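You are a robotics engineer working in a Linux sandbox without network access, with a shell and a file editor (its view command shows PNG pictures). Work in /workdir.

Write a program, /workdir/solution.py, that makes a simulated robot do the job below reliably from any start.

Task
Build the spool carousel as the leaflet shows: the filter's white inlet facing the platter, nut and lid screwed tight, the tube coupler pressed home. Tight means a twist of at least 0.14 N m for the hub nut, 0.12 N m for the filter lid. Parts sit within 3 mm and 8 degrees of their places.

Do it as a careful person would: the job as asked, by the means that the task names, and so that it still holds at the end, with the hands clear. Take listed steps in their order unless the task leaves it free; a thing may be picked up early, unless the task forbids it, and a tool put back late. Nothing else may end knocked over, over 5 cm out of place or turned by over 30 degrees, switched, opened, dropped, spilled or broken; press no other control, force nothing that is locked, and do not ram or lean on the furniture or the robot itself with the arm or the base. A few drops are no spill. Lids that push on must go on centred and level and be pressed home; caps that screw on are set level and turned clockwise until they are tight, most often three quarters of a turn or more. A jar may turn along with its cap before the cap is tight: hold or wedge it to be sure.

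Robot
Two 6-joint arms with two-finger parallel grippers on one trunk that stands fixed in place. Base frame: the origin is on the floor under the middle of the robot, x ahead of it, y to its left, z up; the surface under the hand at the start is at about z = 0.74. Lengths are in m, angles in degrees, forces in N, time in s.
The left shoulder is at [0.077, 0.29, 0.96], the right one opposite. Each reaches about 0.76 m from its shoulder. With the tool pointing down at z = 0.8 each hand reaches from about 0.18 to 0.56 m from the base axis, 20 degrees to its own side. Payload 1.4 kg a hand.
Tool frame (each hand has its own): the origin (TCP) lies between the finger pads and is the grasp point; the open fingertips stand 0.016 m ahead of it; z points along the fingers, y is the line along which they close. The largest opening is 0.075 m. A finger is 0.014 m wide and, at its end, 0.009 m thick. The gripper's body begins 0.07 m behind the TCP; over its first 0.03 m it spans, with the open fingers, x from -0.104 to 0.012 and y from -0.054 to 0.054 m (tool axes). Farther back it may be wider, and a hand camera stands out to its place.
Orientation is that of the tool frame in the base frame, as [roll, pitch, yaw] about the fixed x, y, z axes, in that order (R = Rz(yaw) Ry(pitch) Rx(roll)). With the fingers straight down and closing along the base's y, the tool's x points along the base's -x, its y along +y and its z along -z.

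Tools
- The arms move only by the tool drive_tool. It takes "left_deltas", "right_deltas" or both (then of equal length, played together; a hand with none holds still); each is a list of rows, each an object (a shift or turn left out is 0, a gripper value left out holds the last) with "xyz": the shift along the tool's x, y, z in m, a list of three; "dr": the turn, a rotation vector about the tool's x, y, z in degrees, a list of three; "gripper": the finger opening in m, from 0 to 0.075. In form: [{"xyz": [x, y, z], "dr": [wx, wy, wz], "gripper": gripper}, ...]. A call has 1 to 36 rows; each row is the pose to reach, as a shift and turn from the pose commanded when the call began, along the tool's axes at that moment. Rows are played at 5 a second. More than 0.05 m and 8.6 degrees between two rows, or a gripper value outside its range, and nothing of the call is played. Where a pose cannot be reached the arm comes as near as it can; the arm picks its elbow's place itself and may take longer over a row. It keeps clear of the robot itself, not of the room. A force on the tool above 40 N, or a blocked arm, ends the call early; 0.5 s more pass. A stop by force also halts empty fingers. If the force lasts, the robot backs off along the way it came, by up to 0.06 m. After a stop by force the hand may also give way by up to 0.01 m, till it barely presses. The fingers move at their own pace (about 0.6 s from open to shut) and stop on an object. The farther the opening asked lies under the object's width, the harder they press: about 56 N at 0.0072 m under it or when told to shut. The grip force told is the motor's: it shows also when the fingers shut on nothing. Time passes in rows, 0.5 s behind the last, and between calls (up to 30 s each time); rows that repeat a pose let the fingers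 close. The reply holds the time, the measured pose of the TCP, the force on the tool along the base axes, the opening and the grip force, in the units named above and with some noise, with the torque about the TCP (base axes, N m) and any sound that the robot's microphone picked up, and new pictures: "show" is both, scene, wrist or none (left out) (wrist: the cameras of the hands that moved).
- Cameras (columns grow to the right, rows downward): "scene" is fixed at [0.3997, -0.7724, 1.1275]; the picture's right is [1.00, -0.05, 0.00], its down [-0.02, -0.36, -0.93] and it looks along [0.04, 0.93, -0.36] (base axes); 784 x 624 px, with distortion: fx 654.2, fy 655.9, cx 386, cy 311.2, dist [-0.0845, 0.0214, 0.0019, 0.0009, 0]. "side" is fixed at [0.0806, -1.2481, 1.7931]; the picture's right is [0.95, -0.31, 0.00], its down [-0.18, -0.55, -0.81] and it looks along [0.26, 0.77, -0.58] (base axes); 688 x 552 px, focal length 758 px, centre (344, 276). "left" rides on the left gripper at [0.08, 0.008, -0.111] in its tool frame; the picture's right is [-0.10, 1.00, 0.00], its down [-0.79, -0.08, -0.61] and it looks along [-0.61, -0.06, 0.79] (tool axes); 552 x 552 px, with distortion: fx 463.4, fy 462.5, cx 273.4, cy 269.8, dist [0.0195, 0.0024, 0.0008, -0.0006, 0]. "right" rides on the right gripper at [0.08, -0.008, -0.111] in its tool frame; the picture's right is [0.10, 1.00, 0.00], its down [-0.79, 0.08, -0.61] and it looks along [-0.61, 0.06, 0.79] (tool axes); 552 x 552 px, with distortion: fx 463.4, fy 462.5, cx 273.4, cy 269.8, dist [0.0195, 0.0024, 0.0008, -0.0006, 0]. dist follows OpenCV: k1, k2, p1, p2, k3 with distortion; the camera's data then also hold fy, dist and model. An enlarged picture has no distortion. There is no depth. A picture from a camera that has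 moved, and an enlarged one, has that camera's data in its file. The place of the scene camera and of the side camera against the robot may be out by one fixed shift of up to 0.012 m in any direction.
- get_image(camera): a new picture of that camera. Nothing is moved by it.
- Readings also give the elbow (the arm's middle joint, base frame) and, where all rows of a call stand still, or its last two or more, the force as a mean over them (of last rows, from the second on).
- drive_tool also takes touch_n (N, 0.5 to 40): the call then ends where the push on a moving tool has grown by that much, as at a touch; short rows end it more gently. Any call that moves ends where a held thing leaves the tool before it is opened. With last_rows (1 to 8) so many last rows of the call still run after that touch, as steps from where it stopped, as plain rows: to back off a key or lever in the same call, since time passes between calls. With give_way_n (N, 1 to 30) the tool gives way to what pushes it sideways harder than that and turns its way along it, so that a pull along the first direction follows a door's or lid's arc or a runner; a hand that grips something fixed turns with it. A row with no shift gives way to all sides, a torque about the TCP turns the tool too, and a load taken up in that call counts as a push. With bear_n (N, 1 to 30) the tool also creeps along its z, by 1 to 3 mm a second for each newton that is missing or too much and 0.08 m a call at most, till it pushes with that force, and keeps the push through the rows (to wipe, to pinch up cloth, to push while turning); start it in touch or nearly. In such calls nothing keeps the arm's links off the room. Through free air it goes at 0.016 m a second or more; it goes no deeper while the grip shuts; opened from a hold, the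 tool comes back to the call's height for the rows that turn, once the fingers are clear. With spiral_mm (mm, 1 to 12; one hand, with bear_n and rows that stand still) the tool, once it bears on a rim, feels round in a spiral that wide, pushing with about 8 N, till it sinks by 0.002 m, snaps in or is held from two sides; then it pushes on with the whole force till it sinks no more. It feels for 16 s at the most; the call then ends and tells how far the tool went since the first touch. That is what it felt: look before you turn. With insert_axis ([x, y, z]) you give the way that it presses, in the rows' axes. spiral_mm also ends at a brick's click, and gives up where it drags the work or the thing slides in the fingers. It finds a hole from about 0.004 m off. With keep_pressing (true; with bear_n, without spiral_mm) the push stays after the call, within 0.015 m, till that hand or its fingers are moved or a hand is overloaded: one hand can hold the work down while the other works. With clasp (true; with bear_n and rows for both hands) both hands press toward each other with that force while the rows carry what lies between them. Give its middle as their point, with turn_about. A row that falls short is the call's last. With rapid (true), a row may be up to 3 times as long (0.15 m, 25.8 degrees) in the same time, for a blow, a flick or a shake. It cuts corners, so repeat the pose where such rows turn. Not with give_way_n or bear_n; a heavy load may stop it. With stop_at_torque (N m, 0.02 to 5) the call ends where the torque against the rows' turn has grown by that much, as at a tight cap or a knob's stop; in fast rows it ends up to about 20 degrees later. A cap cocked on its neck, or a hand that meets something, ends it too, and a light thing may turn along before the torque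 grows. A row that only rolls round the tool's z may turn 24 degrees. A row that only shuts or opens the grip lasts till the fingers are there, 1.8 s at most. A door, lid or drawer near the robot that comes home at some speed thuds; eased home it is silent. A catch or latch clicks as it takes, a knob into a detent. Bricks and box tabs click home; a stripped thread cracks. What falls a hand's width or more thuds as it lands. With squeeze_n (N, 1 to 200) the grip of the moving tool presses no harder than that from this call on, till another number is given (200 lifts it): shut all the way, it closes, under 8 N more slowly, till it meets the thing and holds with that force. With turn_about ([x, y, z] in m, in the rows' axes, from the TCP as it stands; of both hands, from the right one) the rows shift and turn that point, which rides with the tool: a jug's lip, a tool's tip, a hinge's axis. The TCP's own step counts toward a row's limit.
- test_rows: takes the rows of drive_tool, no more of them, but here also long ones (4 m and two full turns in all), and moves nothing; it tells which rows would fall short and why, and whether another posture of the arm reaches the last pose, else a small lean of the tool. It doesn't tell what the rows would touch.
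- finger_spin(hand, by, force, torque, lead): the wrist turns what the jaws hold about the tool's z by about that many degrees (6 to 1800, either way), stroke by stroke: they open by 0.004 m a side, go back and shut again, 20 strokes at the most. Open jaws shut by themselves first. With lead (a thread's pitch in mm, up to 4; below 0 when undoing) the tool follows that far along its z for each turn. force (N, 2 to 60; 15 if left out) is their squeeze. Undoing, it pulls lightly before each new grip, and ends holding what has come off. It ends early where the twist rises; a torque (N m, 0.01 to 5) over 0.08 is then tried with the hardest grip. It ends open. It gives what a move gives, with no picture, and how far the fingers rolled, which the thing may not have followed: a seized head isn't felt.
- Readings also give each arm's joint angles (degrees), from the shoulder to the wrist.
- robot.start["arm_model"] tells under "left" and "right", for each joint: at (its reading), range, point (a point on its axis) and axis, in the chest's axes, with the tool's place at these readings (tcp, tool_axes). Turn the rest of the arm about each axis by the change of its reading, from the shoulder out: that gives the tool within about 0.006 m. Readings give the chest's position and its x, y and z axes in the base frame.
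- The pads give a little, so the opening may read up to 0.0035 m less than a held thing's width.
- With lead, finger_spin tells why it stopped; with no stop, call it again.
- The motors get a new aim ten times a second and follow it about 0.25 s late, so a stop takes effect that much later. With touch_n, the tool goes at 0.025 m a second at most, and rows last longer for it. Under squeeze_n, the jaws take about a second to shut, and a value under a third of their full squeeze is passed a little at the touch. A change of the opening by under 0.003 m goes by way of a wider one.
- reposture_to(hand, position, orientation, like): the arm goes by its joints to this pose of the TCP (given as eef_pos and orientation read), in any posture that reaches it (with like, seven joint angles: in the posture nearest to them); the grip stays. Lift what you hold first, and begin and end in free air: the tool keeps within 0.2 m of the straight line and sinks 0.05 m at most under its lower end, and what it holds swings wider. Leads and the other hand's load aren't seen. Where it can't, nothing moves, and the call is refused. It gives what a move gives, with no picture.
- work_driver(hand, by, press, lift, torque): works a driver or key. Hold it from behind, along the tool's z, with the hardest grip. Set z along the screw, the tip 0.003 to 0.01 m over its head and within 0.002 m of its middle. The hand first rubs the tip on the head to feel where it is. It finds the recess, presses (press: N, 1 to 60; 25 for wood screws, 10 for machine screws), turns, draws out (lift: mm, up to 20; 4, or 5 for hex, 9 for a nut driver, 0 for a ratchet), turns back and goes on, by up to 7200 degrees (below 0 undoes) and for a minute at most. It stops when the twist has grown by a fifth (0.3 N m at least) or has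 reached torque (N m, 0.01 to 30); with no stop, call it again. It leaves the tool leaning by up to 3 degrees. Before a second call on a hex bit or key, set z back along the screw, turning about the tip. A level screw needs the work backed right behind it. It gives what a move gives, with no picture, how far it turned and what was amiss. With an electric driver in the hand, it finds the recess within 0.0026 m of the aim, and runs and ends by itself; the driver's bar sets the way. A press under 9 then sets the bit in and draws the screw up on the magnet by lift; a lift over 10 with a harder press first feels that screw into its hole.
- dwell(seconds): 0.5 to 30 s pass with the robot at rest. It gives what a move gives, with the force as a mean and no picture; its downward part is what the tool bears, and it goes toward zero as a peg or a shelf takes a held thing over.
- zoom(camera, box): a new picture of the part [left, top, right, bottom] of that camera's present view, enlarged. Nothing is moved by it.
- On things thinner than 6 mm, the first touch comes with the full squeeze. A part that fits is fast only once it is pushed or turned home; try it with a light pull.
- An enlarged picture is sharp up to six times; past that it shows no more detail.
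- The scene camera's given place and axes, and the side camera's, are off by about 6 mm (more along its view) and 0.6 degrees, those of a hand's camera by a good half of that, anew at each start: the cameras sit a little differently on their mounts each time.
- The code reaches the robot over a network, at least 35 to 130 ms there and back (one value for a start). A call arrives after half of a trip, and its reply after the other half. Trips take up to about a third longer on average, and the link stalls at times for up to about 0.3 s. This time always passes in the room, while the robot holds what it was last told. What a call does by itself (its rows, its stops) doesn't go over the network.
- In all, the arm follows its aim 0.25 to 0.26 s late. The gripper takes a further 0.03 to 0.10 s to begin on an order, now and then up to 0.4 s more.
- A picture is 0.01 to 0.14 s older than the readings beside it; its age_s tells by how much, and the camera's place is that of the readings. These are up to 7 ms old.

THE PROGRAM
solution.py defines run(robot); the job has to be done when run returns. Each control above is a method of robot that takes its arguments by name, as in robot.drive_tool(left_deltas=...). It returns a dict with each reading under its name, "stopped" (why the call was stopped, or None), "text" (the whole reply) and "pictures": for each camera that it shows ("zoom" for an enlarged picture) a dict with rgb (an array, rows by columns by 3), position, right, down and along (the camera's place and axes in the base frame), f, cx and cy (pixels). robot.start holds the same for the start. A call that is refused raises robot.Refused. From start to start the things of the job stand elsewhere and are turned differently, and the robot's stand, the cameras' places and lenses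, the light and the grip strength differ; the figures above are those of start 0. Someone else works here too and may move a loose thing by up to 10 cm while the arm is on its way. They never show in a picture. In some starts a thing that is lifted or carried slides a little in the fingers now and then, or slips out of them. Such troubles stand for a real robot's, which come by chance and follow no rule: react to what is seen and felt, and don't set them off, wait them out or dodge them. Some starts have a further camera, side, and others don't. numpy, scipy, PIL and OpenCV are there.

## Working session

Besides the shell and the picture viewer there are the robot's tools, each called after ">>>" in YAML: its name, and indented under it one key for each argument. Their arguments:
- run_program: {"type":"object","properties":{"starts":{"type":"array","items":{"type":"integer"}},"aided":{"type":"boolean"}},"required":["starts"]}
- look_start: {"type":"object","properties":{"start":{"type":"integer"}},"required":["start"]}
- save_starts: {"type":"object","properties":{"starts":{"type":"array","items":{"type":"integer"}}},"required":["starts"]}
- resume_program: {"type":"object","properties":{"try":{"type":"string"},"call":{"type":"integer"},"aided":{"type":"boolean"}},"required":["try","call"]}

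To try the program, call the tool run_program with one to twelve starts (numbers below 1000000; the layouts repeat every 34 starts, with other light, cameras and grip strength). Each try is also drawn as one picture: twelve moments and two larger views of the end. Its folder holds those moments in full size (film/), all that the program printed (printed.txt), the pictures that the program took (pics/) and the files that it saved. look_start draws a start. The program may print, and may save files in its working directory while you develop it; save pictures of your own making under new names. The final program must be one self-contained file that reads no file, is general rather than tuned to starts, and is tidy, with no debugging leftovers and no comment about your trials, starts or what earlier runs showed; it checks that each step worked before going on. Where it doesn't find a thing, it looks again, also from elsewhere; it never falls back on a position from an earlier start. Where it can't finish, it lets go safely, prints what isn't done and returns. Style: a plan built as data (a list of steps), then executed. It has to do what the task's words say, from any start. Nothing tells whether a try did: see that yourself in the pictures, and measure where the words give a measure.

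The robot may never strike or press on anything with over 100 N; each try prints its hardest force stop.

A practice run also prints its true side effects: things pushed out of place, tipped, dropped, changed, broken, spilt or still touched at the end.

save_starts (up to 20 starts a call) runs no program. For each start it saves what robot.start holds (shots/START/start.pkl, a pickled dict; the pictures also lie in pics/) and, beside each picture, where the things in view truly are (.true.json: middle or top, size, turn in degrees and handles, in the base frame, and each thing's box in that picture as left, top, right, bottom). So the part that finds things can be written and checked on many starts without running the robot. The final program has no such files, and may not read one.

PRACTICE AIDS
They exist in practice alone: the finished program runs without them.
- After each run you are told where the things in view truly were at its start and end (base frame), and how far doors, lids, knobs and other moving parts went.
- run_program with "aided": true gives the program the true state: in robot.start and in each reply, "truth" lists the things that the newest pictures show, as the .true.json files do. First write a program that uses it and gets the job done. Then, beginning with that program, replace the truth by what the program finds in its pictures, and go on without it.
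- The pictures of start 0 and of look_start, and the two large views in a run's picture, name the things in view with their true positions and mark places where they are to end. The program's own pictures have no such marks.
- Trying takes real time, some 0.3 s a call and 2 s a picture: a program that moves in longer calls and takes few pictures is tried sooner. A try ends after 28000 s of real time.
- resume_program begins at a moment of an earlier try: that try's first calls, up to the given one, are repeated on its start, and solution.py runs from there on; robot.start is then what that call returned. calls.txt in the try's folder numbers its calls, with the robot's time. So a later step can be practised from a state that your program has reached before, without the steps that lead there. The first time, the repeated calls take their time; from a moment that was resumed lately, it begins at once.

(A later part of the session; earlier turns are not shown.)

```bash
cd /workdir && cat src/d_vision.py src/e_arm.py
```

```text
# ---------------------------------------------------------------------------------------------
# Pictures
# ---------------------------------------------------------------------------------------------

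GREY = 170
HUES = {'red': (350, 372), 'orange': (12, 33), 'yellow': (33, 62), 'green': (85, 145),
        'teal': (150, 190), 'blue': (198, 238), 'pink': (315, 350)}


class View:
    """A picture, its lens, the camera's pose, and the (shape, pose) pairs that hide things in it."""

    def __init__(self, picture, place=None, blockers=(), white=(1, 1, 1)):
        self.rgb, self.blockers = np.asarray(picture['rgb']), list(blockers)
        self.focus = np.array([picture['f'], picture.get('fy', picture['f'])], float)
        self.centre = np.array([picture['cx'], picture['cy']], float)
        self.matrix = np.r_[np.c_[np.diag(self.focus), self.centre], [UP]]
        self.lens = np.array(picture.get('dist', np.zeros(5)), float)
        u, _, v = np.linalg.svd(np.array([picture['right'], picture['down'], picture['along']]).T)
        self.told = pose(u @ v, picture['position'])
        self.place = self.told if place is None else place
        self.image = 22 * np.sqrt(cv2.GaussianBlur((self.rgb / np.array(white)).astype(np.float32), (0, 0), 0.6))
        self.size = np.array(self.rgb.shape[1::-1])
        self.cache = {}

    @property
    def balanced(self):
        return np.square(self.image / 22)

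    @property
    def enlarged(self):
        return self.focus[0] > 1.2 * self.size[0]

    @property
    def eye(self):
        return self.place[:3, 3]

    def project(self, points):
        local = (points - self.eye) @ self.place[:3, :3]
        x, y = (local[..., k] / np.maximum(local[..., 2], 1e-3) for k in (0, 1))
        k1, k2, p1, p2, k3 = self.lens
        r2 = np.minimum(x * x + y * y, 2.0)
        gain = 1 + r2 * (k1 + r2 * (k2 + r2 * k3))
        bent = [x * gain + 2 * p1 * x * y + p2 * (r2 + 2 * x * x), y * gain + p1 * (r2 + 2 * y * y) + 2 * p2 * x * y]
        return np.stack(bent, -1) * self.focus + self.centre

    def ray(self, pixel):
        x, y = cv2.undistortPoints(np.array([[pixel]], float), self.matrix, self.lens)[0, 0]
        return self.place[:3, :3] @ [x, y, 1]

    def on_level(self, pixel, height):
        ray = self.ray(pixel)
        return self.eye + ray * (height - self.eye[2]) / min(ray[2], -1e-3)

    def pixel_size(self, point):
        return max((point - self.eye) @ self.place[:3, 2], 0.01) / self.focus[0]

    def shows(self, points, others=(), border=3):
        """Which points lie in the picture and are not hidden."""
        pixels = self.project(points)
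        seen = ((pixels > border) & (pixels < self.size - 1 - border)).all(1)
        for shape, T in self.blockers + list(others):
            if seen.any():
                seen[seen] = ~shape.blocks((points[seen] - T[:3, 3]) @ T[:3, :3], (self.eye - T[:3, 3]) @ T[:3, :3])
        return seen

    def mask(self, colour):
        """The pixels of a colour; 'dark' and 'pale' are the greys below and above the table's."""
        if not self.cache:
            hue, saturation, value = cv2.split(cv2.cvtColor(self.balanced, cv2.COLOR_RGB2HSV))
            grey = (saturation < 0.36) | (value < 30)
            level = np.percentile(value[grey], 75) if grey.any() else 255
            coloured = (saturation > 0.3) & (value > 30)
            self.cache = {name: ((hue - low) % 360 < high - low) & coloured for name, (low, high) in HUES.items()}
            self.cache.update(dark=(grey & (value < 0.62 * level)), pale=grey & (value > 0.4 * level), steel=grey,
                              table=grey & (value > 0.62 * level), vivid=(saturation > 0.5) & (value > 70))
        return self.cache[colour]

    def share(self, colour, points, others=()):
        """The share of those points that the picture shows which have some colour."""
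        u, v = self.project(points[self.shows(points, others)]).round().astype(int).T
        return self.mask(colour)[v, u].sum() / (len(u) + 1)

    def sample(self, image, pixels):
        pixels = pixels.astype(np.float32)
        return cv2.remap(image, pixels[..., 0], pixels[..., 1], cv2.INTER_LINEAR, borderMode=cv2.BORDER_REPLICATE)

    def steps(self, pixels, normals, reach):
        """Offsets and strengths of the three sharpest steps along each normal."""
        along = np.arange(-reach - 1, reach + 1.01, 0.5)
        line = pixels[:, None] + normals[:, None] * along[:, None]
        aside = normals[:, None, ::-1] * [1.5, -1.5]
        profile = sum(self.sample(self.image, line + k * aside) for k in (-1, 0, 1)) / 3
        slope = np.linalg.norm(profile[:, 2:] - profile[:, :-2], axis=2) / 3 ** 0.5
        before, here, after = slope[:, :-2], slope[:, 1:-1], slope[:, 2:]
        peaks = np.where((here > before) & (here >= after), here, 0)
        offsets = along[2:-2] + 0.25 * (before - after) / np.minimum(before - 2 * here + after, -1e-6)
        best = np.argsort(-peaks, 1)[:, :3]
        return np.take_along_axis(offsets, best, 1), np.take_along_axis(peaks, best, 1)


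def outline(view, shape, T, others=()):
    """The visible edges of a shape, in its own frame."""
    points, tangents, weights = shape.edges(apply(inv(T), view.eye))
    seen = view.shows(apply(T, points), others)
    return points[seen], tangents[seen], weights[seen]


def edge_pixels(view, T, points, tangents):
    pixels = view.project(apply(T, points))
    return pixels, unit(view.project(apply(T, points + 1e-4 * tangents)) - pixels)[:, ::-1] * [1, -1]


def colour_share(view, shape, T, others=()):
    """The share of a shape's visible surface that has the right colour in the picture."""
    dots, colours = shape.skin(apply(inv(T), view.eye))
    dots = apply(T, dots)
    seen = view.shows(dots, others)
    (u, v), colours = view.project(dots[seen]).round().astype(int).T, colours[seen]
    return sum(view.mask(c)[v, u][colours == c].sum() for c in set(colours)) / (len(u) + 1)


def slides(view, shape, T, reach, others=(), count=1):
    """Slides a shape level by up to `reach`. Gives the (pose, score) of the places where its edges fit best."""
    points, tangents, weights = outline(view, shape, T, others)
    if len(points) < 12:
        return [(T, 0.0)]
    middle = apply(T, shape.middle)
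    size = view.pixel_size(middle)
    cell, blur, faint = (max(reach / 25, 0.3 * MM), 0.6, 8) if view.enlarged else (max(reach / 14, 0.5 * MM), 0.8, 25)
    shrink = int(max(1, round(min(cell, shape.radius / 8) / size)))
    span = int(np.clip(reach / size / shrink, 2, 40))
    if ('slopes', shrink) not in view.cache:
        view.mask('dark')
        small = cv2.resize(view.image, None, fx=1 / shrink, fy=1 / shrink, interpolation=cv2.INTER_AREA)
        dx, dy = (cv2.Sobel(cv2.GaussianBlur(small, (0, 0), blur), -1, *d) / 8 for d in ((1, 0), (0, 1)))
        turned = np.stack([(dx * dx - dy * dy).mean(2), (2 * dx * dy).mean(2)])
        view.cache['slopes', shrink] = np.pad(turned / (np.hypot(*turned) + faint), ((0, 0), (40, 42), (40, 42)))
    slopes = view.cache['slopes', shrink]
    every = 1 + len(points) // 200
    pixels, normals = edge_pixels(view, T, points[::every], tangents[::every])
    cells = ((pixels + 0.5) / shrink).astype(int) + 40 - span
    windows = np.lib.stride_tricks.sliding_window_view(slopes, (2 * span + 1,) * 2, (1, 2))[:, cells[:, 1], cells[:, 0]]
    doubled = np.stack([normals[:, 0] ** 2 - normals[:, 1] ** 2, 2 * normals.prod(1)]) * weights[::every]
    scores = np.einsum('cn,cnij->ij', doubled, windows) / (weights[::every].sum() + 6)
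    peaks, found = np.argwhere(scores == cv2.dilate(scores, np.ones((3, 3), np.uint8))), []
    for row, column in peaks[np.argsort(-scores[tuple(peaks.T)])[:count]]:
        ray = view.ray(view.project(middle) + (np.array([column, row]) - span) * shrink)
        level = ray[2] < -0.3 * np.linalg.norm(ray)
        depth = (middle[2] - view.eye[2]) / ray[2] if level else size * view.focus[0]
        found.append((shifted(T, view.eye + ray * depth - middle), scores[row, column]))
    return found


def slide(view, shape, T, reach, others=()):
    return slides(view, shape, T, reach, others)[0]


@dataclass
class Fit:
    """A pose found in pictures, with the information behind it and the share of its edges that were found."""
    pose: np.ndarray
    info: np.ndarray
    share: float
    seen: float


def fit_edges(views, shape, T, spread, start=2 * MM, others=(), prior=None):
    """Fits a shape's edges to pictures. `spread` is how far the pose may lie from `prior` (T if left out)."""
    prior = T if prior is None else prior
    stiffness = np.diag(1.0 / np.square(spread)) if np.ndim(spread) == 1 else np.linalg.inv(spread)
    for turn, scale in enumerate((1, 0.7, 0.5, 0.35, 0.2, 0.1, 0.05, 0, 0)):
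        if turn % 3 == 0:
            outlines = [outline(view, shape, T, others) for view in views]
        info, pull, found, seen = np.zeros((6, 6)), np.zeros(6), 0.0, 0.0
        for view, (points, tangents, weights) in zip(views, outlines):
            if len(points) < 6:
                continue
            size = view.pixel_size(apply(T, shape.middle))
            width = max(start * scale / size, 0.9, 0.2 * MM / size)
            pixels, normals = edge_pixels(view, T, points, tangents)
            offsets, strengths = view.steps(pixels, normals, np.ceil(2 * width))
            merit = np.where(strengths > 2, np.minimum(strengths, 15), 0) * np.exp(-0.5 * (offsets / width) ** 2)
            best = np.arange(len(points)), merit.argmax(1)
            miss, trust = offsets[best], np.clip((strengths[best] - 2) / 5, 0, 1)
            world = apply(T, points)
            local = apply(inv(view.place), world)
            across = np.c_[normals, -(normals * local[:, :2]).sum(1) / local[:, 2]] * view.focus[0] / local[:, 2:]
            across = across @ view.place[:3, :3].T
            J = np.c_[across, np.cross(world - T[:3, 3], across)]
            weight = weights * trust / (1 + (miss / (0.45 * width)) ** 2) ** 2 * min(1, 50 / weights.sum())
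            weight = weight / (0.35 * width) ** 2
            info += J.T @ (J * weight[:, None])
            pull += J.T @ (weight * miss)
            found += (weights * trust * (abs(miss) < 0.8 * width)).sum()
            seen += weights.sum()
        T = nudged(T, np.linalg.solve(info + stiffness, pull + stiffness @ difference(prior, T)))
    return Fit(T, info, found / (seen + 1e-9), seen)


def best_fit(view, shape, tried, spread, others=(), prior=None):
    """Fits a shape from the most promising of some (pose, score) pairs."""
    fits = []
    for T, _ in sorted(tried, key=lambda pair: -pair[1])[:4]:
        fits.append(fit_edges([view], shape, T, spread, 1.5 * MM, others, prior))
        if fits[-1].share > 0.8:
            break
    return max(fits, key=lambda fit: fit.share)


# ---------------------------------------------------------------------------------------------
# The hand and the arm
# ---------------------------------------------------------------------------------------------

WIDE_OPEN = 0.075
SHELF = Shape([block('dark', (-100, 161), (-445, 445), (810, 863))])


class Hand:
    """The gripper at some opening: the outline of its fingers, and what it hides from its camera."""

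    OUTLINES = ([(6.04, 2.62, 16), (6.12, 7.34, -11.05), (6.33, 20.92, -44)],
                [(5.5, 0, 16), (-4.86, 0, 16), (-17.55, 0.05, 2.18), (-47.5, 2.08, -31)])
    PIECES = ([(x, y, z) for xs, ys, z in (((-5.5, 6.5), (-0.5, 3.6), 17), ((-31, 6.7), (-0.5, 8.2), -11))
               for x in xs for y in ys],
              [(x, y, z) for xs, ys, z in (((-31, 6.7), (-0.5, 8.2), -10), ((-100, 7), (2, 31), -62))
               for x in xs for y in ys])
    BODY = block('dark', (-110, 13), (-80, 80), (-120, -56))
    middle = np.zeros(3)

    def __init__(self, opening):
        self.half = opening / 2 / MM
        fingers = [Convex('dark', finger) for piece in self.PIECES for finger in self.pair(piece)]
        self.blocks = Shape([self.BODY] + fingers).blocks

    def pair(self, points):
        return [(np.array(points) + [0, self.half, 0]) * [1, side, 1] for side in (-1, 1)]

    def edges(self, eye):
        lines = [(a * MM, b * MM) for o in self.OUTLINES for line in self.pair(o) for a, b in zip(line, line[1:])]
        points = np.vstack([a + np.outer(np.linspace(0.15, 0.85, 12), b - a) for a, b in lines])
        return points, np.repeat([unit(b - a) for a, b in lines], 12, 0), np.ones(len(points))


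class Friction:
    """Learns how far each joint trails its command: a bias and a dead band, both growing with the load."""

    SCATTER = np.diag([(0.5 * MM) ** 2] * 3 + [(0.17 * DEG) ** 2] * 3)
    DRIFT = np.diag(np.r_[[0.005, 0.02, 0.02, 0.01, 0.005, 0.005], np.zeros(18)] * DEG) ** 2

    def __init__(self):
        self.values = DEG * np.ravel([[0, 0, -0.1, 0.03, 0, 0], [0] * 6, [0.26, 0.3, 0.3, 0.36, 0.38, 0.33], [0, 0.05, 0.06, 0.1, 0.1, 0]])
        self.doubt = np.diag(DEG * np.ravel([[0.03, 0.15, 0.2, 0.1, 0.03, 0.03], [0, 0.02, 0.02, 0.15, 0.15, 0],
                                             [0.07] * 6, [0, 0.015, 0.02, 0.05, 0.05, 0]])) ** 2

    @staticmethod
    def terms(way, load):
        return np.hstack([np.diag(term) for term in (np.ones(6), load, way, way * abs(load))])

    def lead(self, way, load):
        """What must be added to the commands of joints that go `way` (1 or -1) or are to stand (0)."""
        return self.terms(way, load) @ self.values

    def learn(self, way, load, trail, jacobian):
        moved, terms, spread = way != 0, self.terms(way, load), np.linalg.pinv(jacobian)
        noise = (spread @ self.SCATTER @ spread.T + np.eye(6) * (0.07 * DEG) ** 2)[np.ix_(moved, moved)]
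        terms, miss = terms[moved], (trail - terms @ self.values)[moved]
        self.doubt = self.doubt + self.DRIFT
        weight = np.linalg.inv(terms @ self.doubt @ terms.T + noise)
        if miss @ weight @ miss < 30:
            gain = self.doubt @ terms.T @ weight
            self.values, self.doubt = self.values + gain @ miss, self.doubt - gain @ terms @ self.doubt


class Arm:
    """One arm. The poses it takes and gives are true ones; its calibration relates them to the motors'."""

    STIFFNESS = np.array([80.0, 80.0, 80.0, 10.0, 10.0, 10.0])
    NEGLIGIBLE = np.array([0.05, 0.03, 0.03, 0.06, 0.12, 0.3]) * DEG
    # Rows: joint offsets, flex per N m of weight, play, the shoulder's step and the hand's step.
    UNITS = np.array([[DEG] * 6] * 3 + [[MM] * 3 + [DEG] * 3] * 2)
    USUAL = UNITS * [[0] * 6, [0, 0.04, 0.06, 0.45, 0.35, 0], [0.13, 0, 0, 0.02, 0.05, 0.05], [0] * 6, [0] * 6]
    SPREAD = UNITS * [[2.5] * 6, [0.001, 0.04, 0.06, 0.15, 0.15, 0.001], [0.05, 0.02, 0.03, 0.02, 0.03, 0.03],
                      [5, 5, 5, 1, 1, 0.001], [1, 1, 1.5, 0.15, 0.15, 0.1]]

    def __init__(self, robot, name, side):
        self.robot, self.name, self.chain = robot, name, Chain(side)
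        self.mount, self.white = np.eye(4), np.ones(3)
        self.friction, self.slack = Friction(), np.zeros(6)
        self.q = None
        self.take(robot.start)
        self.adjust(self.USUAL)
        self.aim = self.chain.forward(self.q)
        self.lens = View(robot.start['pictures'][name])
        self.told_camera = inv(self.aim) @ self.lens.told

    # Readings and calibration

    def take(self, reply):
        self.reply = reply
        turn = Rotation.from_euler('xyz', self.reading('orientation'), degrees=True).as_matrix()
        q = self.chain.inverse(pose(turn, self.reading('eef_pos')))
        if np.isnan(q).any():
            q = self.reading('joint angles')[[0, 1, 3, 4, 5, 6]] * DEG
        if self.q is not None:
            self.slack = np.clip(self.slack + (q - self.q) / (0.15 * DEG), -1, 1)
        self.q = q
        self.width = float(self.reading('grip_width'))

    def reading(self, name):
        return np.array(self.reply[f'{self.name}_{name}'], float)

    def adjust(self, errors):
        self.errors = errors
        self.offsets, self.flex, self.play = errors[:3]
        self.true = Chain(self.chain.side, *errors[3:])
        self.goal = self.pose

    def deviation(self, q, slack):
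        return self.offsets + self.flex * self.chain.gravity(q) - self.play * slack

    @property
    def pose(self):
        return self.true.forward(self.q + self.deviation(self.q, self.slack))

    @property
    def camera(self):
        """The camera's pose in the tool's frame."""
        return self.mount @ self.told_camera

    def motors(self, T):
        """The motor angles that put the tool at a true pose, with the play in the middle."""
        q = self.true.inverse(T)
        if np.isnan(q).any():
            raise Trouble(f'the {self.name} arm cannot reach that far')
        return q - self.deviation(q - self.offsets, 0)

    def room(self, T):
        q = self.true.inverse(T)
        return np.minimum(Chain.room(q), Chain.room(q - self.offsets))

    # Pictures

    def view(self, picture, q, slack, opening):
        tool = self.true.forward(q + self.deviation(q, slack))
        view = View(picture, blockers=[(Hand(opening), tool), (SHELF, np.eye(4))], white=self.white)
        view.place = tool @ self.mount @ inv(self.chain.forward(q)) @ view.told
        view.tool, view.source = tool, (picture, q, slack, opening)
        return view

    def look(self):
        """A fresh picture from the hand's camera."""
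        reply = self.reply
        if self.name not in reply.get('pictures', {}):
            reply = self.robot.get_image(camera=self.name)
        self.reply = dict(self.reply, pictures={})
        return self.view(reply['pictures'][self.name], self.q, self.slack, self.width)

    def zoom(self, point, radius):
        """An enlarged picture of what lies within `radius` of a point."""
        self.lens.place = self.pose @ self.camera
        size = self.lens.size
        half = int(np.clip(radius / self.lens.pixel_size(point), size.min() / 8, size.min() / 2 - 1))
        u, v = np.clip(self.lens.project(point), half, size - half).astype(int).tolist()
        reply = self.robot.zoom(camera=self.name, box=[u - half, v - half, u + half, v + half])
        return self.view(reply['pictures']['zoom'], self.q, self.slack, self.width)

    # Motion

    def drive(self, qs, grip=None, show=False, grip_row=0, **options):
        """Commands motor angles, one set a row; steps that are too long for a row are divided."""
        aims, last = [], self.aim
        for q in qs:
            step = difference(self.chain.forward(q), last)
            count = int(max(np.linalg.norm(step[:3]) / 0.048, np.linalg.norm(step[3:]) / (8.3 * DEG))) + 1
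            aims += [nudged(last, step * (k + 1) / count) for k in range(count)]
            last = aims[-1]
        for first in range(0, len(aims), 36):
            batch = aims[first:first + 36]
            deltas = [inv(self.aim) @ aim for aim in batch]
            rows = [{'xyz': d[:3, 3].tolist(), 'dr': (rotvec(d) / DEG).tolist()} for d in deltas]
            if grip is not None:
                rows[-grip_row]['gripper'] = float(np.clip(grip, 0, WIDE_OPEN))
            if show and first + 36 >= len(aims):
                options['show'] = 'wrist'
            self.take(self.robot.drive_tool(**{self.name + '_deltas': rows}, **options))
            self.aim = batch[-1]
            why = self.reply['stopped'] or next((v for k, v in self.reply.items() if 'out of reach' in k), None)
            if why:
                self.anchor()
                raise Trouble(f'the {self.name} arm was stopped: {why}')

    @property
    def command(self):
        return self.chain.inverse(self.aim)

    def anchor(self):
        """Sets the commanded pose outright, to where the arm is."""
        T = self.chain.forward(self.q)
        angles = Rotation.from_matrix(T[:3, :3]).as_euler('xyz', degrees=True)
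        with suppress(self.robot.Refused):
            self.take(self.robot.reposture_to(hand=self.name, position=T[:3, 3].tolist(), orientation=angles.tolist()))
        self.aim, self.goal = T, self.pose

    def pushing(self, q, wrench):
        """What must be added to the motors' commands for the tool to exert a wrench."""
        return self.chain.jacobian(q, self.chain.forward(q)[:3, 3]).T @ wrench / self.STIFFNESS

    def follow(self, path, hold=0, grip=None, show=False, free=True, wrench=None, **options):
        """Moves through true poses, one a row. In free air it learns how far each joint trails."""
        way, travel, edge, rows = np.zeros(6), np.zeros(6), self.q - self.play * self.slack, []
        for T in path:
            q = self.motors(T)
            change = np.where(abs(q - edge) > self.NEGLIGIBLE, q - edge, 0)
            travel = np.where(change * travel < 0, 0, travel) + change
            way, edge = np.sign(travel), edge + change
            rest = np.where(way == 0, self.q, edge + self.play * way)
            rows.append(rest + self.friction.lead(way, self.chain.gravity(q)) + (0 if wrench is None else self.pushing(q, wrench)))
        self.goal = path[-1]
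        self.drive(rows + rows[-1:] * hold, grip, show, **options)
        if free and hold:
            way, jacobian = way * (abs(travel) > 0.35 * DEG), self.chain.jacobian(q, self.aim[:3, 3])
            self.friction.learn(way, self.chain.gravity(q), rows[-1] - self.q, jacobian)

    def glide(self, T, step=0.03, **options):
        """Moves straight to a pose, at most `step` a row, easing in and out."""
        self.follow(straight(self.goal, T, step), **options)

    def error(self, T, point=(0, 0, 0)):
        """How far a point that rides with the tool is from where it would be with the tool at T."""
        return apply(self.pose, point) - apply(T, point)

    def descend(self, T, tolerance, point=(0, 0, 0), step=0.01):
        """Comes down on a pose in free air; if it misses sideways, it rises a little and comes down again."""
        self.glide(T, step, hold=1)
        for _ in range(3):
            if np.linalg.norm(self.error(T, point) * [1, 1, 0.5]) > tolerance:
                self.follow([raised(T, 0.005), raised(T, 0.005), raised(T, 0.002), T], hold=1)

    def grip(self, opening, **options):
        """Eases the joints, so that the tool stays where it is, and then moves the fingers."""
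        self.follow([self.pose], hold=1, grip=opening, free=False, grip_row=1, **options)


def eased(length):
    """Fractions of a way that is `length` rows long at full speed."""
    count = int(np.ceil(length * 1.3 + 0.5 * (length > 0.6))) or 1
    t = np.arange(1, count + 1) / count
    return 0.4 * t + 0.6 * t * t * (3 - 2 * t)


def straight(start, end, step):
    change = difference(end, start)
    length = max(np.linalg.norm(change[:3]) / step, np.linalg.norm(change[3:]) / (8 * DEG))
    return [nudged(start, change * t) for t in eased(length)]
```

```bash
cd /workdir && cat src/f_calibration.py src/g_finding.py src/h_room.py
```

```text
# ---------------------------------------------------------------------------------------------
# Calibration
# ---------------------------------------------------------------------------------------------

def balance_white(arm, views):
    """Takes the bulk of the pictures, which show mostly the table, for the grey of level GREY."""
    pixels = np.vstack([v.rgb[:v.size[1] // 2:8, ::8].reshape(-1, 3) for v in views]).astype(float)
    pixels = pixels[(pixels.min(1) > 0.6 * np.median(pixels)) & (pixels.max(1) < 250)]
    level = pixels.mean(1, keepdims=True)
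    arm.white = np.median(pixels / level, 0) * np.median(level) / GREY


def find_mount(arm, views):
    """Finds how the camera sits on the hand from the outline of the fingers in its pictures."""
    hand = Hand(np.mean([v.source[3] for v in views]))
    frames = [View(v.source[0], arm.told_camera) for v in views]
    hand.radius, best = 0.02, None
    for frame in frames:
        for depth in (-0.008, -0.004, 0, 0.004, 0.008):
            guess = slide(frame, hand, pose(p=arm.told_camera[:3, 2] * depth), 0.012)[0]
            fit = fit_edges([frame], hand, guess, [0.01] * 3 + [0.4 * DEG] * 3, start=2.5 * MM)
            if best is None or fit.share > best.share:
                best = fit
        if best.share > 0.85:
            break
    fit = fit_edges(frames, hand, best.pose, [0.01] * 3 + [0.3 * DEG] * 3, 1.5 * MM, prior=np.eye(4))
    if fit.share < 0.5:
        raise Trouble(f'the {arm.name} camera does not show the fingers clearly')
    arm.mount = inv(fit.pose)


def lever(arm):
    """Turns a step about one point into the step of a point that lies at `arm` from it."""
    return np.block([[np.eye(3), np.cross(np.eye(3), arm).T], [np.zeros((3, 3)), np.eye(3)]])


def calibrate(arm, sightings, base, spread):
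    """Fits an arm's errors to (view, fit) sightings of the base, which lies within `spread` of `base`.

    Gives the base's pose and by how many standard deviations each sighting misses it.
    """
    noise = np.diag([(0.3 * MM) ** 2] * 3 + [(0.08 * DEG) ** 2] * 3)
    facts = [(*view.source[1:3], inv(view.tool) @ fit.pose, np.linalg.inv(np.linalg.inv(fit.info + np.eye(6)) + noise))
             for view, fit in sightings]
    scales, x = np.r_[arm.SPREAD.ravel(), spread], np.zeros(36)
    for tolerance in (1e3, 1e3, 30, 10, 5, 3, 3, 3):
        info, pull, misses = np.eye(36), -x, []
        arm.adjust(arm.USUAL + (x * scales)[:30].reshape(5, 6))
        found = nudged(base, (x * scales)[30:])
        for q, slack, seen, weight in facts:
            angles = q + arm.deviation(q, slack)
            tool = arm.true.forward(angles)
            miss, point = difference(found, tool @ seen), (tool @ seen)[:3, 3]
            joints = arm.true.jacobian(angles, point)
            J = np.hstack([joints, joints * arm.chain.gravity(q), -joints * slack, lever(point - arm.chain.shoulder),
                           lever(point - tool[:3, 3]) @ np.kron(np.eye(2), tool[:3, :3]), -np.eye(6)]) * scales
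            misses.append(np.sqrt(miss @ weight @ miss / 6))
            weighted = J.T @ weight / (1 + (misses[-1] / tolerance) ** 2) ** 2
            info, pull = info + weighted @ J, pull + weighted @ miss
        x = x + np.linalg.solve(info, pull)
    return found, np.array(misses)


# ---------------------------------------------------------------------------------------------
# Finding things
# ---------------------------------------------------------------------------------------------

BENCH = ((0.12, 0.80), (-0.58, 0.58))
FARTHEST = 0.55
ON_THE_LEVEL = [0.01, 0.01, 1e-6, 1e-5, 1e-5, 20 * DEG]


@dataclass(eq=False)
class Thing:
    kind: str
    pose: np.ndarray

    @property
    def shape(self):
        return SHAPES[self.kind]

    @property
    def middle(self):
        return apply(self.pose, self.shape.middle)

    @property
    def top(self):
        return apply(self.pose, self.shape.corners)[:, 2].max()


def models(things, without=None):
    return [(t.shape, t.pose) for t in things if t is not without]


def on_bench(point):
    return all(low < value < high for value, (low, high) in zip(point, BENCH))


def level_grid(step, height=TABLE, bounds=BENCH):
    x, y = np.meshgrid(*(np.arange(*b, step) for b in bounds), indexing='ij')
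    return np.stack([x, y, np.full_like(x, height)], -1)


def blobs(view, colour, height, areas):
    """Where patches of a colour lie, taken to be at `height`, with an area in the given range."""
    mask = cv2.morphologyEx(view.mask(colour).astype(np.uint8), cv2.MORPH_CLOSE, np.ones((5, 5), np.uint8))
    _, _, stats, centres = cv2.connectedComponentsWithStats(mask)
    found = []
    for area, centre in zip(stats[1:, cv2.CC_STAT_AREA], centres[1:]):
        if area >= 8:
            point = view.on_level(centre, height)
            if areas[0] < area * view.pixel_size(point) ** 2 < areas[1] and on_bench(point):
                found.append(point)
    return found


def spots(view, spot, height):
    """Where a disc is brighter (or darker) than every part of a ring round it, and by how much."""
    cell, (x0, x1), (y0, y1) = min(spot.disc / 2, 2.5), *BENCH
    ground = np.array([[0, cell * MM, x0], [cell * MM, 0, y0], [0, 0, height]]) - np.outer(view.eye, UP)
    onto = view.matrix @ view.place[:3, :3].T @ ground
    size = int((y1 - y0) / MM / cell), int((x1 - x0) / MM / cell)
    inner, outer = (cv2.warpPerspective(pick(spot.sign * view.image, 2), onto, size, flags=cv2.INTER_LINEAR | cv2.WARP_INVERSE_MAP,
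                                        borderValue=border) for pick, border in ((np.min, -999), (np.max, 0)))
    reach = round(spot.ring / cell)
    ring = cv2.circle(np.zeros((2 * reach + 1,) * 2, np.uint8), (reach, reach), reach, 1)
    contrast = cv2.blur(inner, (int(1.5 * spot.disc / cell) | 1,) * 2) - cv2.dilate(cv2.blur(outer, (3, 3)), ring)
    rows, columns = np.nonzero((contrast > spot.least) & (contrast == cv2.dilate(contrast, np.ones_like(ring))))
    pixels = np.c_[columns, rows, np.ones(len(rows))] @ onto.T
    return [(view.on_level(pixel[:2] / pixel[2], height), strength)
            for pixel, strength in zip(pixels, contrast[rows, columns]) if 0 < pixel[2] < FARTHEST]


def floor_under(point, things):
    """The height of the table, or of a plate that lies above it, under a point."""
    heights = [TABLE]
    for thing in things:
        if thing.kind in ('base', 'tray', 'platter'):
            corners, local = thing.shape.solids[0].corners(), apply(inv(thing.pose), point)
            inside = ((local > corners.min(0)) & (local < corners.max(0)))[:2].all()
            if inside and (thing.kind != 'platter' or 0.017 < np.hypot(*local[:2]) < thing.shape.radius):
                heights.append(thing.pose[2, 3] + corners[:, 2].max())
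    return max(heights)


def hints(view, kind, rest, things):
    """For each hint in a picture of a part that lies in the manner of `rest`: the poses that it may have."""
    shape, cue = SHAPES[kind], KINDS[kind].cue
    if kind == 'tray':
        held = [(TRAY_SEATS[t.kind][:3, 3], t.pose[:3, 3]) for t in things if t.kind in TRAY_SEATS]
        pairs = [(seat, point, bearing(other - point) - bearing(other_seat - seat))
                 for (seat, point), (other_seat, other) in combinations(held, 2)
                 if abs(np.linalg.norm((other - point)[:2]) - np.linalg.norm(other_seat - seat)) < 0.02]
        return [[pose(p=[*point[:2], TABLE]) @ spin(angle + turn * DEG) @ pose(p=[*-seat[:2], 0]) for turn in range(-8, 9, 4)]
                for seat, point, angle in pairs[:1]]
    if isinstance(cue, Spot):
        mark = apply(rest, UP * cue.height * MM)
        points = [point for point, _ in spots(view, cue, TABLE + mark[2])]
    else:
        coloured = shape.colours == cue
        mark, area = apply(rest, shape.dots[coloured].mean(0)), shape.area * coloured.mean()
        points = blobs(view, cue, TABLE + mark[2], (0.05 * area, 0.75 * area))
    period = shape.period if rest[2, 2] > 0.9 else np.pi if len(shape.solids) == 1 else 2 * np.pi
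    turns = np.arange(-16, 17, 4) * DEG if kind == 'leaflet' else np.arange(1e-6, period + 2e-6, min(period / 2, 0.006 / shape.size) or 1)
    found = []
    for point in points:
        floor = TABLE if kind in TRAY_SEATS and rest is KINDS[kind].rests[0] else floor_under(point, things)
        point = view.on_level(view.project(point), floor + mark[2])
        if view.shows(point[None] + UP * 0.002, models(things)).all():
            found.append([pose(p=[*point[:2], floor]) @ spin(turn) @ pose(p=[*-mark[:2], 0]) @ rest for turn in turns])
    return found


def in_the_way(view, shape, T, things):
    """The models of those things that may hide some of a shape, or of what is just round it."""
    sight = apply(T, shape.middle) - view.eye
    return models(t for t in things for aside in [t.middle - view.eye]
                  if aside @ aside - (aside @ unit(sight)) ** 2 < (t.shape.size + shape.size + 0.015) ** 2)


def spill(view, shape, T, colour, others):
    """The share of the ground just round a shape that has the shape's colour."""
    middle = apply(T, shape.middle)
    reach = np.linalg.norm((apply(T, shape.corners) - middle)[:, :2], axis=1).max()
    ring = middle + polar(reach + 5 * MM, np.arange(24) * 15 * DEG, 0.0)
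    return view.share(colour, ring, others + [(shape, T)])


def best_guess(view, kind, guesses, things, reach=0.012):
    """The (score, pose) of the best of some guesses at a part's pose. A true find scores about 0.6."""
    shape, cue = SHAPES[kind], KINDS[kind].cue
    others = in_the_way(view, shape, guesses[0], things)
    if cue in HUES and kind != 'leaflet' and spill(view, shape, guesses[0], cue, others) > 0.3:
        return 0.0, guesses[0]
    shares = np.array([colour_share(view, shape, T, others) for T in guesses[::4]]).repeat(4)
    tried = [slide(view, shape, T, reach, others) for T, share in zip(guesses, shares) if share > max(0.3, 0.6 * shares.max())]
    T, edges = max(tried, key=lambda pair: pair[1] * (0.5 + colour_share(view, shape, pair[0], others)), default=(guesses[0], 0.0))
    if edges > 0.3:
        T = fit_edges([view], shape, T, ON_THE_LEVEL, 3 * MM, others).pose
        edges = slide(view, shape, T, 0, others)[1]
    return edges * colour_share(view, shape, T, others), T


def glints(view, things):
    """The (score, pose) of each likely ball in a picture. From afar its outline is too faint to go by."""
    glint, found, circle = KINDS['ball'].cue, [], polar(1.0, np.arange(16) * 22.5 * DEG, 0.0)
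    for point, contrast in spots(view, glint, TABLE + glint.height * MM):
        floor = floor_under(point, things)
        point = view.on_level(view.project(point), floor + glint.height * MM)
        T = pose(p=[*point[:2], floor])
        others = in_the_way(view, SHAPES['ball'], T, things)
        if view.shows(np.r_[[point], point + 0.002 * circle], others).all() and view.share('steel', point + 0.006 * circle, others) > 0.75:
            found.append((min(contrast / 55, 1) * min(0.3 + view.share('table', point + 0.022 * circle, others), 1), T))
    return found


def likeness(view, kind, T, others):
    """How much a part's surface looks as it should in an enlarged picture, from 0 to 1. A ball's is mottled."""
    if kind != 'ball':
        return colour_share(view, SHAPES[kind], T, others)
    count, facing = np.arange(150), view.place[:3, :3].T
    points = polar(np.sqrt(count / 150) * 6 * MM, count * 2.4, 0.0)[:, None] + polar(0.25 * MM, np.arange(6) * 60 * DEG, 0.0)
    patches = view.sample(view.image, view.project(apply(T, SHAPES[kind].middle) + points @ facing))
    return min(np.median(patches.std(1).mean(1)) / 6.5, 1)


def sightings(view, kind, rest, things):
    if kind == 'ball':
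        return glints(view, things)
    return [best_guess(view, kind, guesses, things) for guesses in hints(view, kind, rest, things)]


def taken(point, things):
    """Whether a loose part is already known to lie at a point."""
    return any(np.linalg.norm((t.middle - point)[:2]) < t.shape.radius + 0.004 for t in things if KINDS.get(t.kind, Kind('')).width)


def search(views, kind, things):
    """The (score, pose) of each place at which the pictures agree on a part of some kind, the best first."""
    shape, found = SHAPES[kind], []
    for rest in KINDS[kind].rests:
        marks = [(score, T, view) for view in views for score, T in sightings(view, kind, rest, things) if score > 0.15]
        marks = [mark for mark in marks if not taken(apply(mark[1], shape.middle), things)]
        marks.sort(key=lambda mark: -mark[0] / mark[2].pixel_size(mark[1][:3, 3]) ** 0.5)
        while marks:
            _, T, best = marks[0]
            near = [np.linalg.norm(apply(mark[1], shape.middle) - apply(T, shape.middle)) < 0.014 for mark in marks]
            scores = {view: score for score, _, view in reversed([m for m, n in zip(marks, near) if n])}
            marks = [m for m, n in zip(marks, near) if not n]
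            dots, limit = apply(T, shape.dots[::10]), min(1.6 * best.pixel_size(T[:3, 3]), FARTHEST / best.focus[0])
            for view in views:
                if view.pixel_size(T[:3, 3]) < limit and view.shows(dots, in_the_way(view, shape, T, things)).mean() > 0.9:
                    scores.setdefault(view, 0.0)
            found.append((np.mean(sorted(scores.values())[-3:]) * (1 - 0.1 / len(scores)) * (1 if rest[2, 2] > 0.9 or kind == 'felt' else 0.7), T))
        if kind != 'felt' and any(score > 0.55 for score, _ in found):
            break
    return sorted(found, key=lambda pair: -pair[0])


def find_base(view, others=lambda T: ()):
    """Searches a picture for the base by its orange socket, allowing for an uncalibrated camera."""
    shape, best = SHAPES['base'], None
    loose = [0.03] * 3 + [4 * DEG] * 3
    for point in blobs(view, 'orange', TABLE + 0.016, (120e-6, 1400e-6)):
        guesses = [pose(rot(UP * a), [*point[:2], TABLE]) @ at(-120) for a in np.arange(0, 360, 7.5) * DEG]
        shares = [colour_share(view, shape, T, others(T)) for T in guesses]
        for i in np.argsort(shares)[::-1][:3]:
            if shares[i] > 0.55:
                T = slide(view, shape, guesses[i], 0.012, others(guesses[i]))[0]
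                for start in (10 * MM, 3 * MM):
                    fit = fit_edges([view], shape, T, loose, start, others(T))
                    T = fit.pose
                if fit.share > 0.55 and fit.seen > 120 and (best is None or fit.share > best.share):
                    best = fit
    return best


def find_wall(views):
    """How far to the left the table's grey gives way to the wall's warmer tint."""
    grid = level_grid(0.004, bounds=((0.32, 0.72), (0.34, 0.70)))[::3]
    rise, count = np.zeros(grid.shape[1] - 8), np.zeros(grid.shape[1] - 8)
    for view in views:
        red, _, blue = np.moveaxis(view.sample(view.image, view.project(grid)), -1, 0)
        tint = np.where(view.shows(grid.reshape(-1, 3)).reshape(red.shape), (red - blue) / (red + blue + 1), np.nan)
        steps = np.clip(tint[:, 8:] - tint[:, :-8], -0.02, 0.02)
        rise, count = rise + np.nansum(steps, 0), count + np.isfinite(steps).sum(0)
    return grid[0, np.convolve(rise / (count + 5), np.ones(7), 'same').argmax() + 4, 1]


def find_clutter(views, things):
    """Boxes round the coloured things that are not of the kit."""
    cells = level_grid(0.005, TABLE + 0.01)
    votes = np.zeros(cells.shape[:2])
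    for view in views:
        pixels = view.project(cells)
        inside = ((pixels > 0) & (pixels < view.size - 1)).all(-1)
        u, v = pixels[inside].round().astype(int).T
        votes[inside] += view.mask('vivid')[v, u] - 1.0 * view.mask('table')[v, u]
    known = Room([box for t in things for box in footprints(t.shape, t.pose)], wall=1.0).distance(cells - UP * 0.009)
    count, labels = cv2.connectedComponents(((votes > 0) & (known > 0.015)).astype(np.uint8))
    patches = [cells[labels == k][:, :2].astype(np.float32) for k in range(1, count)]
    return [(*centre, angle * DEG, size[0] / 2, size[1] / 2, 0.005, TABLE + 0.03)
            for centre, size, angle in (cv2.minAreaRect(patch) for patch in patches if len(patch) >= 4)]


# ---------------------------------------------------------------------------------------------
# Keeping clear of things
# ---------------------------------------------------------------------------------------------

def hull(opening):
    """Spheres (x, y, z, radius) that cover the hand and its camera, in the tool's frame."""
    half = opening / 2 / MM
    finger = [(x, y, z, 1) for x in (-6, 0, 6) for y in (1, 8) for z in (15, 7)]
    finger += [(x, 4.5, z, 5) for z, far in ((4, -14), (-4, -21), (-12, -28)) for x in np.arange(2, far, -7.0)]
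    finger += [(x, y, z, 8) for z, far, ys in ((-24, -38, (7,)), (-36, -52, (8, 12)), (-48, -74, (8, 17)), (-58, -96, (8, 23)))
               for x in np.arange(0, far, -12.0) for y in ys]
    spheres = [(x, side * (half + y), z, r) for x, y, z, r in finger for side in (-1, 1)]
    spheres += [(x, y, -76, 15) for x in np.linspace(-92, 0, 5) for y in np.linspace(-42, 42, 5)]
    spheres += [(-48, 0, z, 42) for z in (-115, -160, -205, -245)] + [(x, 0, -130, 14) for x in (10, 30, 50)]
    return np.array(spheres + [(88, 0, -125, 28)]) * MM


def footprints(shape, T):
    """Upright, rounded boxes (x, y, angle, half length, half width, rounding, top) around a shape's solids."""
    boxes = []
    for solid in shape.solids:
        frame = T @ solid.frame
        corners = apply(frame, solid.corners())
        if isinstance(solid, Turned) and abs(frame[2, 2]) > 0.97:
            boxes.append((*corners[:, :2].mean(0), 0, 0, 0, solid.radius, corners[:, 2].max()))
        else:
            centre, size, angle = cv2.minAreaRect(corners[:, :2].astype(np.float32))
            boxes.append((*centre, angle * DEG, size[0] / 2, size[1] / 2, 0, corners[:, 2].max()))
    return boxes


class Room:
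    """What stands on and around the table: boxes that reach down to it, the leaning leaflet and the wall."""

    def __init__(self, boxes=(), leaflet=None, wall=0.42):
        self.boxes, self.leaflet, self.wall = np.array(list(boxes) + footprints(SHELF, np.eye(4))), leaflet, wall

    def distance(self, points):
        """How far points are from the nearest obstacle; distances over 0.1 may come out too large."""
        x, y, z = np.moveaxis(points, -1, 0)
        gaps = self.wall - y
        if self.leaflet is not None:
            sheet = SHAPES['leaflet'].solids[0]
            up, along, ahead = np.moveaxis(apply(inv(self.leaflet @ sheet.frame), points), -1, 0)
            low, high = sheet.points.min(0), sheet.points.max(0)
            gaps = np.minimum(gaps, np.maximum.reduce([ahead, up - high[0], along - high[1], low[1] - along]))
        low, high = np.array([x.min(), y.min(), z.min()]) - 0.1, np.array([x.max(), y.max()]) + 0.1
        for cx, cy, angle, length, width, rounding, top in self.boxes.astype(points.dtype):
            reach = np.hypot(length, width) + rounding
            if top > low[2] and low[0] - reach < cx < high[0] + reach and low[1] - reach < cy < high[1] + reach:
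                c, s = np.cos(angle), np.sin(angle)
                u, v = abs(c * (x - cx) + s * (y - cy)) - length, abs(c * (y - cy) - s * (x - cx)) - width
                aside = np.hypot(np.maximum(u, 0), np.maximum(v, 0)) + np.minimum(np.maximum(u, v), 0) - rounding
                above = z - top
                gap = np.hypot(np.maximum(aside, 0), np.maximum(above, 0)) + np.minimum(np.maximum(aside, above), 0)
                gaps = np.minimum(gaps, gap)
        return gaps

    def gaps(self, poses, spheres):
        """The distance from any obstacle of spheres that ride with each of some poses. Small ones may graze the table."""
        poses = np.asarray(poses, np.float32).reshape(-1, 4, 4)
        points = spheres[:, :3].astype(np.float32) @ poses[:, :3, :3].transpose(0, 2, 1) + poses[:, None, :3, 3]
        table = points[..., 2] - TABLE + np.where(spheres[:, 3] > 6 * MM, 0, 6 * MM)
        return np.minimum(self.distance(points), table) - spheres[:, 3]

    def clearance(self, poses, spheres):
        return self.gaps(poses, spheres).min(1)


def bearing_of(arm, point):
    """The direction in which a point lies from an arm's shoulder."""
    return bearing(point - arm.chain.shoulder)


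def above(arm, T, height):
    """A pose raised by `height` and, where the arm is too short for that, drawn in towards it."""
    inward = -polar(1.0, bearing_of(arm, T[:3, 3]), 0.0)
    poses = np.array([shifted(T, UP * height + inward * d) for d in np.arange(0, 0.1, 0.001)])
    room = arm.room(poses)
    good = room > min(2 * DEG, arm.room(T))
    return poses[good.argmax() if good.any() else room.argmax()]


def sweep(arm, start, end, step):
    """Poses along the straight line between two postures in joint space."""
    a, b = arm.true.inverse(start), arm.true.inverse(end)
    poses = [arm.true.forward(a + (b - a) * t) for t in np.linspace(0, 1, 7)]
    moves = np.array([difference(p, q) for p, q in zip(poses[1:], poses)])
    rows = 6 * max(np.linalg.norm(moves[:, :3], axis=1).max() / step, np.linalg.norm(moves[:, 3:], axis=1).max() / (8.8 * DEG))
    return [arm.true.forward(a + (b - a) * t) for t in eased(rows)]


def route(arm, end, room, spheres, step=0.045):
    """A way to a pose: up as far as needed, across, and down."""
    start, best = arm.goal, None
    wanted = min(0.022, room.clearance([start, end], spheres).min() + 0.015)
    for level in min(start[2, 3], end[2, 3]) + np.arange(0, 0.26, 0.02):
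        up, down = (max(level - T[2, 3], 0) for T in (start, end))
        ends = np.array([above(arm, start, up), above(arm, end, down)])
        if arm.room(ends).min() < 0:
            continue
        across = sweep(arm, *ends, 0.015)
        gap = room.clearance(across, spheres).min()
        if best is None or gap > best[0] + MM:
            best = gap, up, down, ends
        if gap >= wanted:
            break
    if best is None or best[0] < 2 * MM:
        raise Trouble(f'no clear way for the {arm.name} arm')
    _, up, down, ends = best
    rise = [above(arm, start, up * t) for t in eased(up / 0.035)] if up else []
    sink = [above(arm, end, down * (1 - t)) for t in eased(down / 0.03)] if down else []
    return rise + sweep(arm, *ends, step) + sink


def viewpoints(arm, point, room, distances):
    """Tool poses from which the camera sees a point well clear of the fingers."""
    poses = [tool_pose((0, 0, 0), bearing_of(arm, point) + turn * DEG, pitch * DEG)
             for turn, pitch in product(range(-90, 91, 15), range(-25, 45, 5))]
    sight = unit(np.array([0, -0.19, 1]))
    poses = np.array([shifted(T, point - apply(T @ arm.camera, sight * d)) for T in poses for d in distances])
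    poses = poses[arm.room(poses) > 4 * DEG]
    if len(poses):
        hidden = SHELF.solids[0].blocks((poses @ arm.camera)[:, :3, 3], point - [0.02, 0, 0])
        poses = poses[(room.clearance(poses, hull(WIDE_OPEN)) > 0.02) & ~hidden]
    return poses
```

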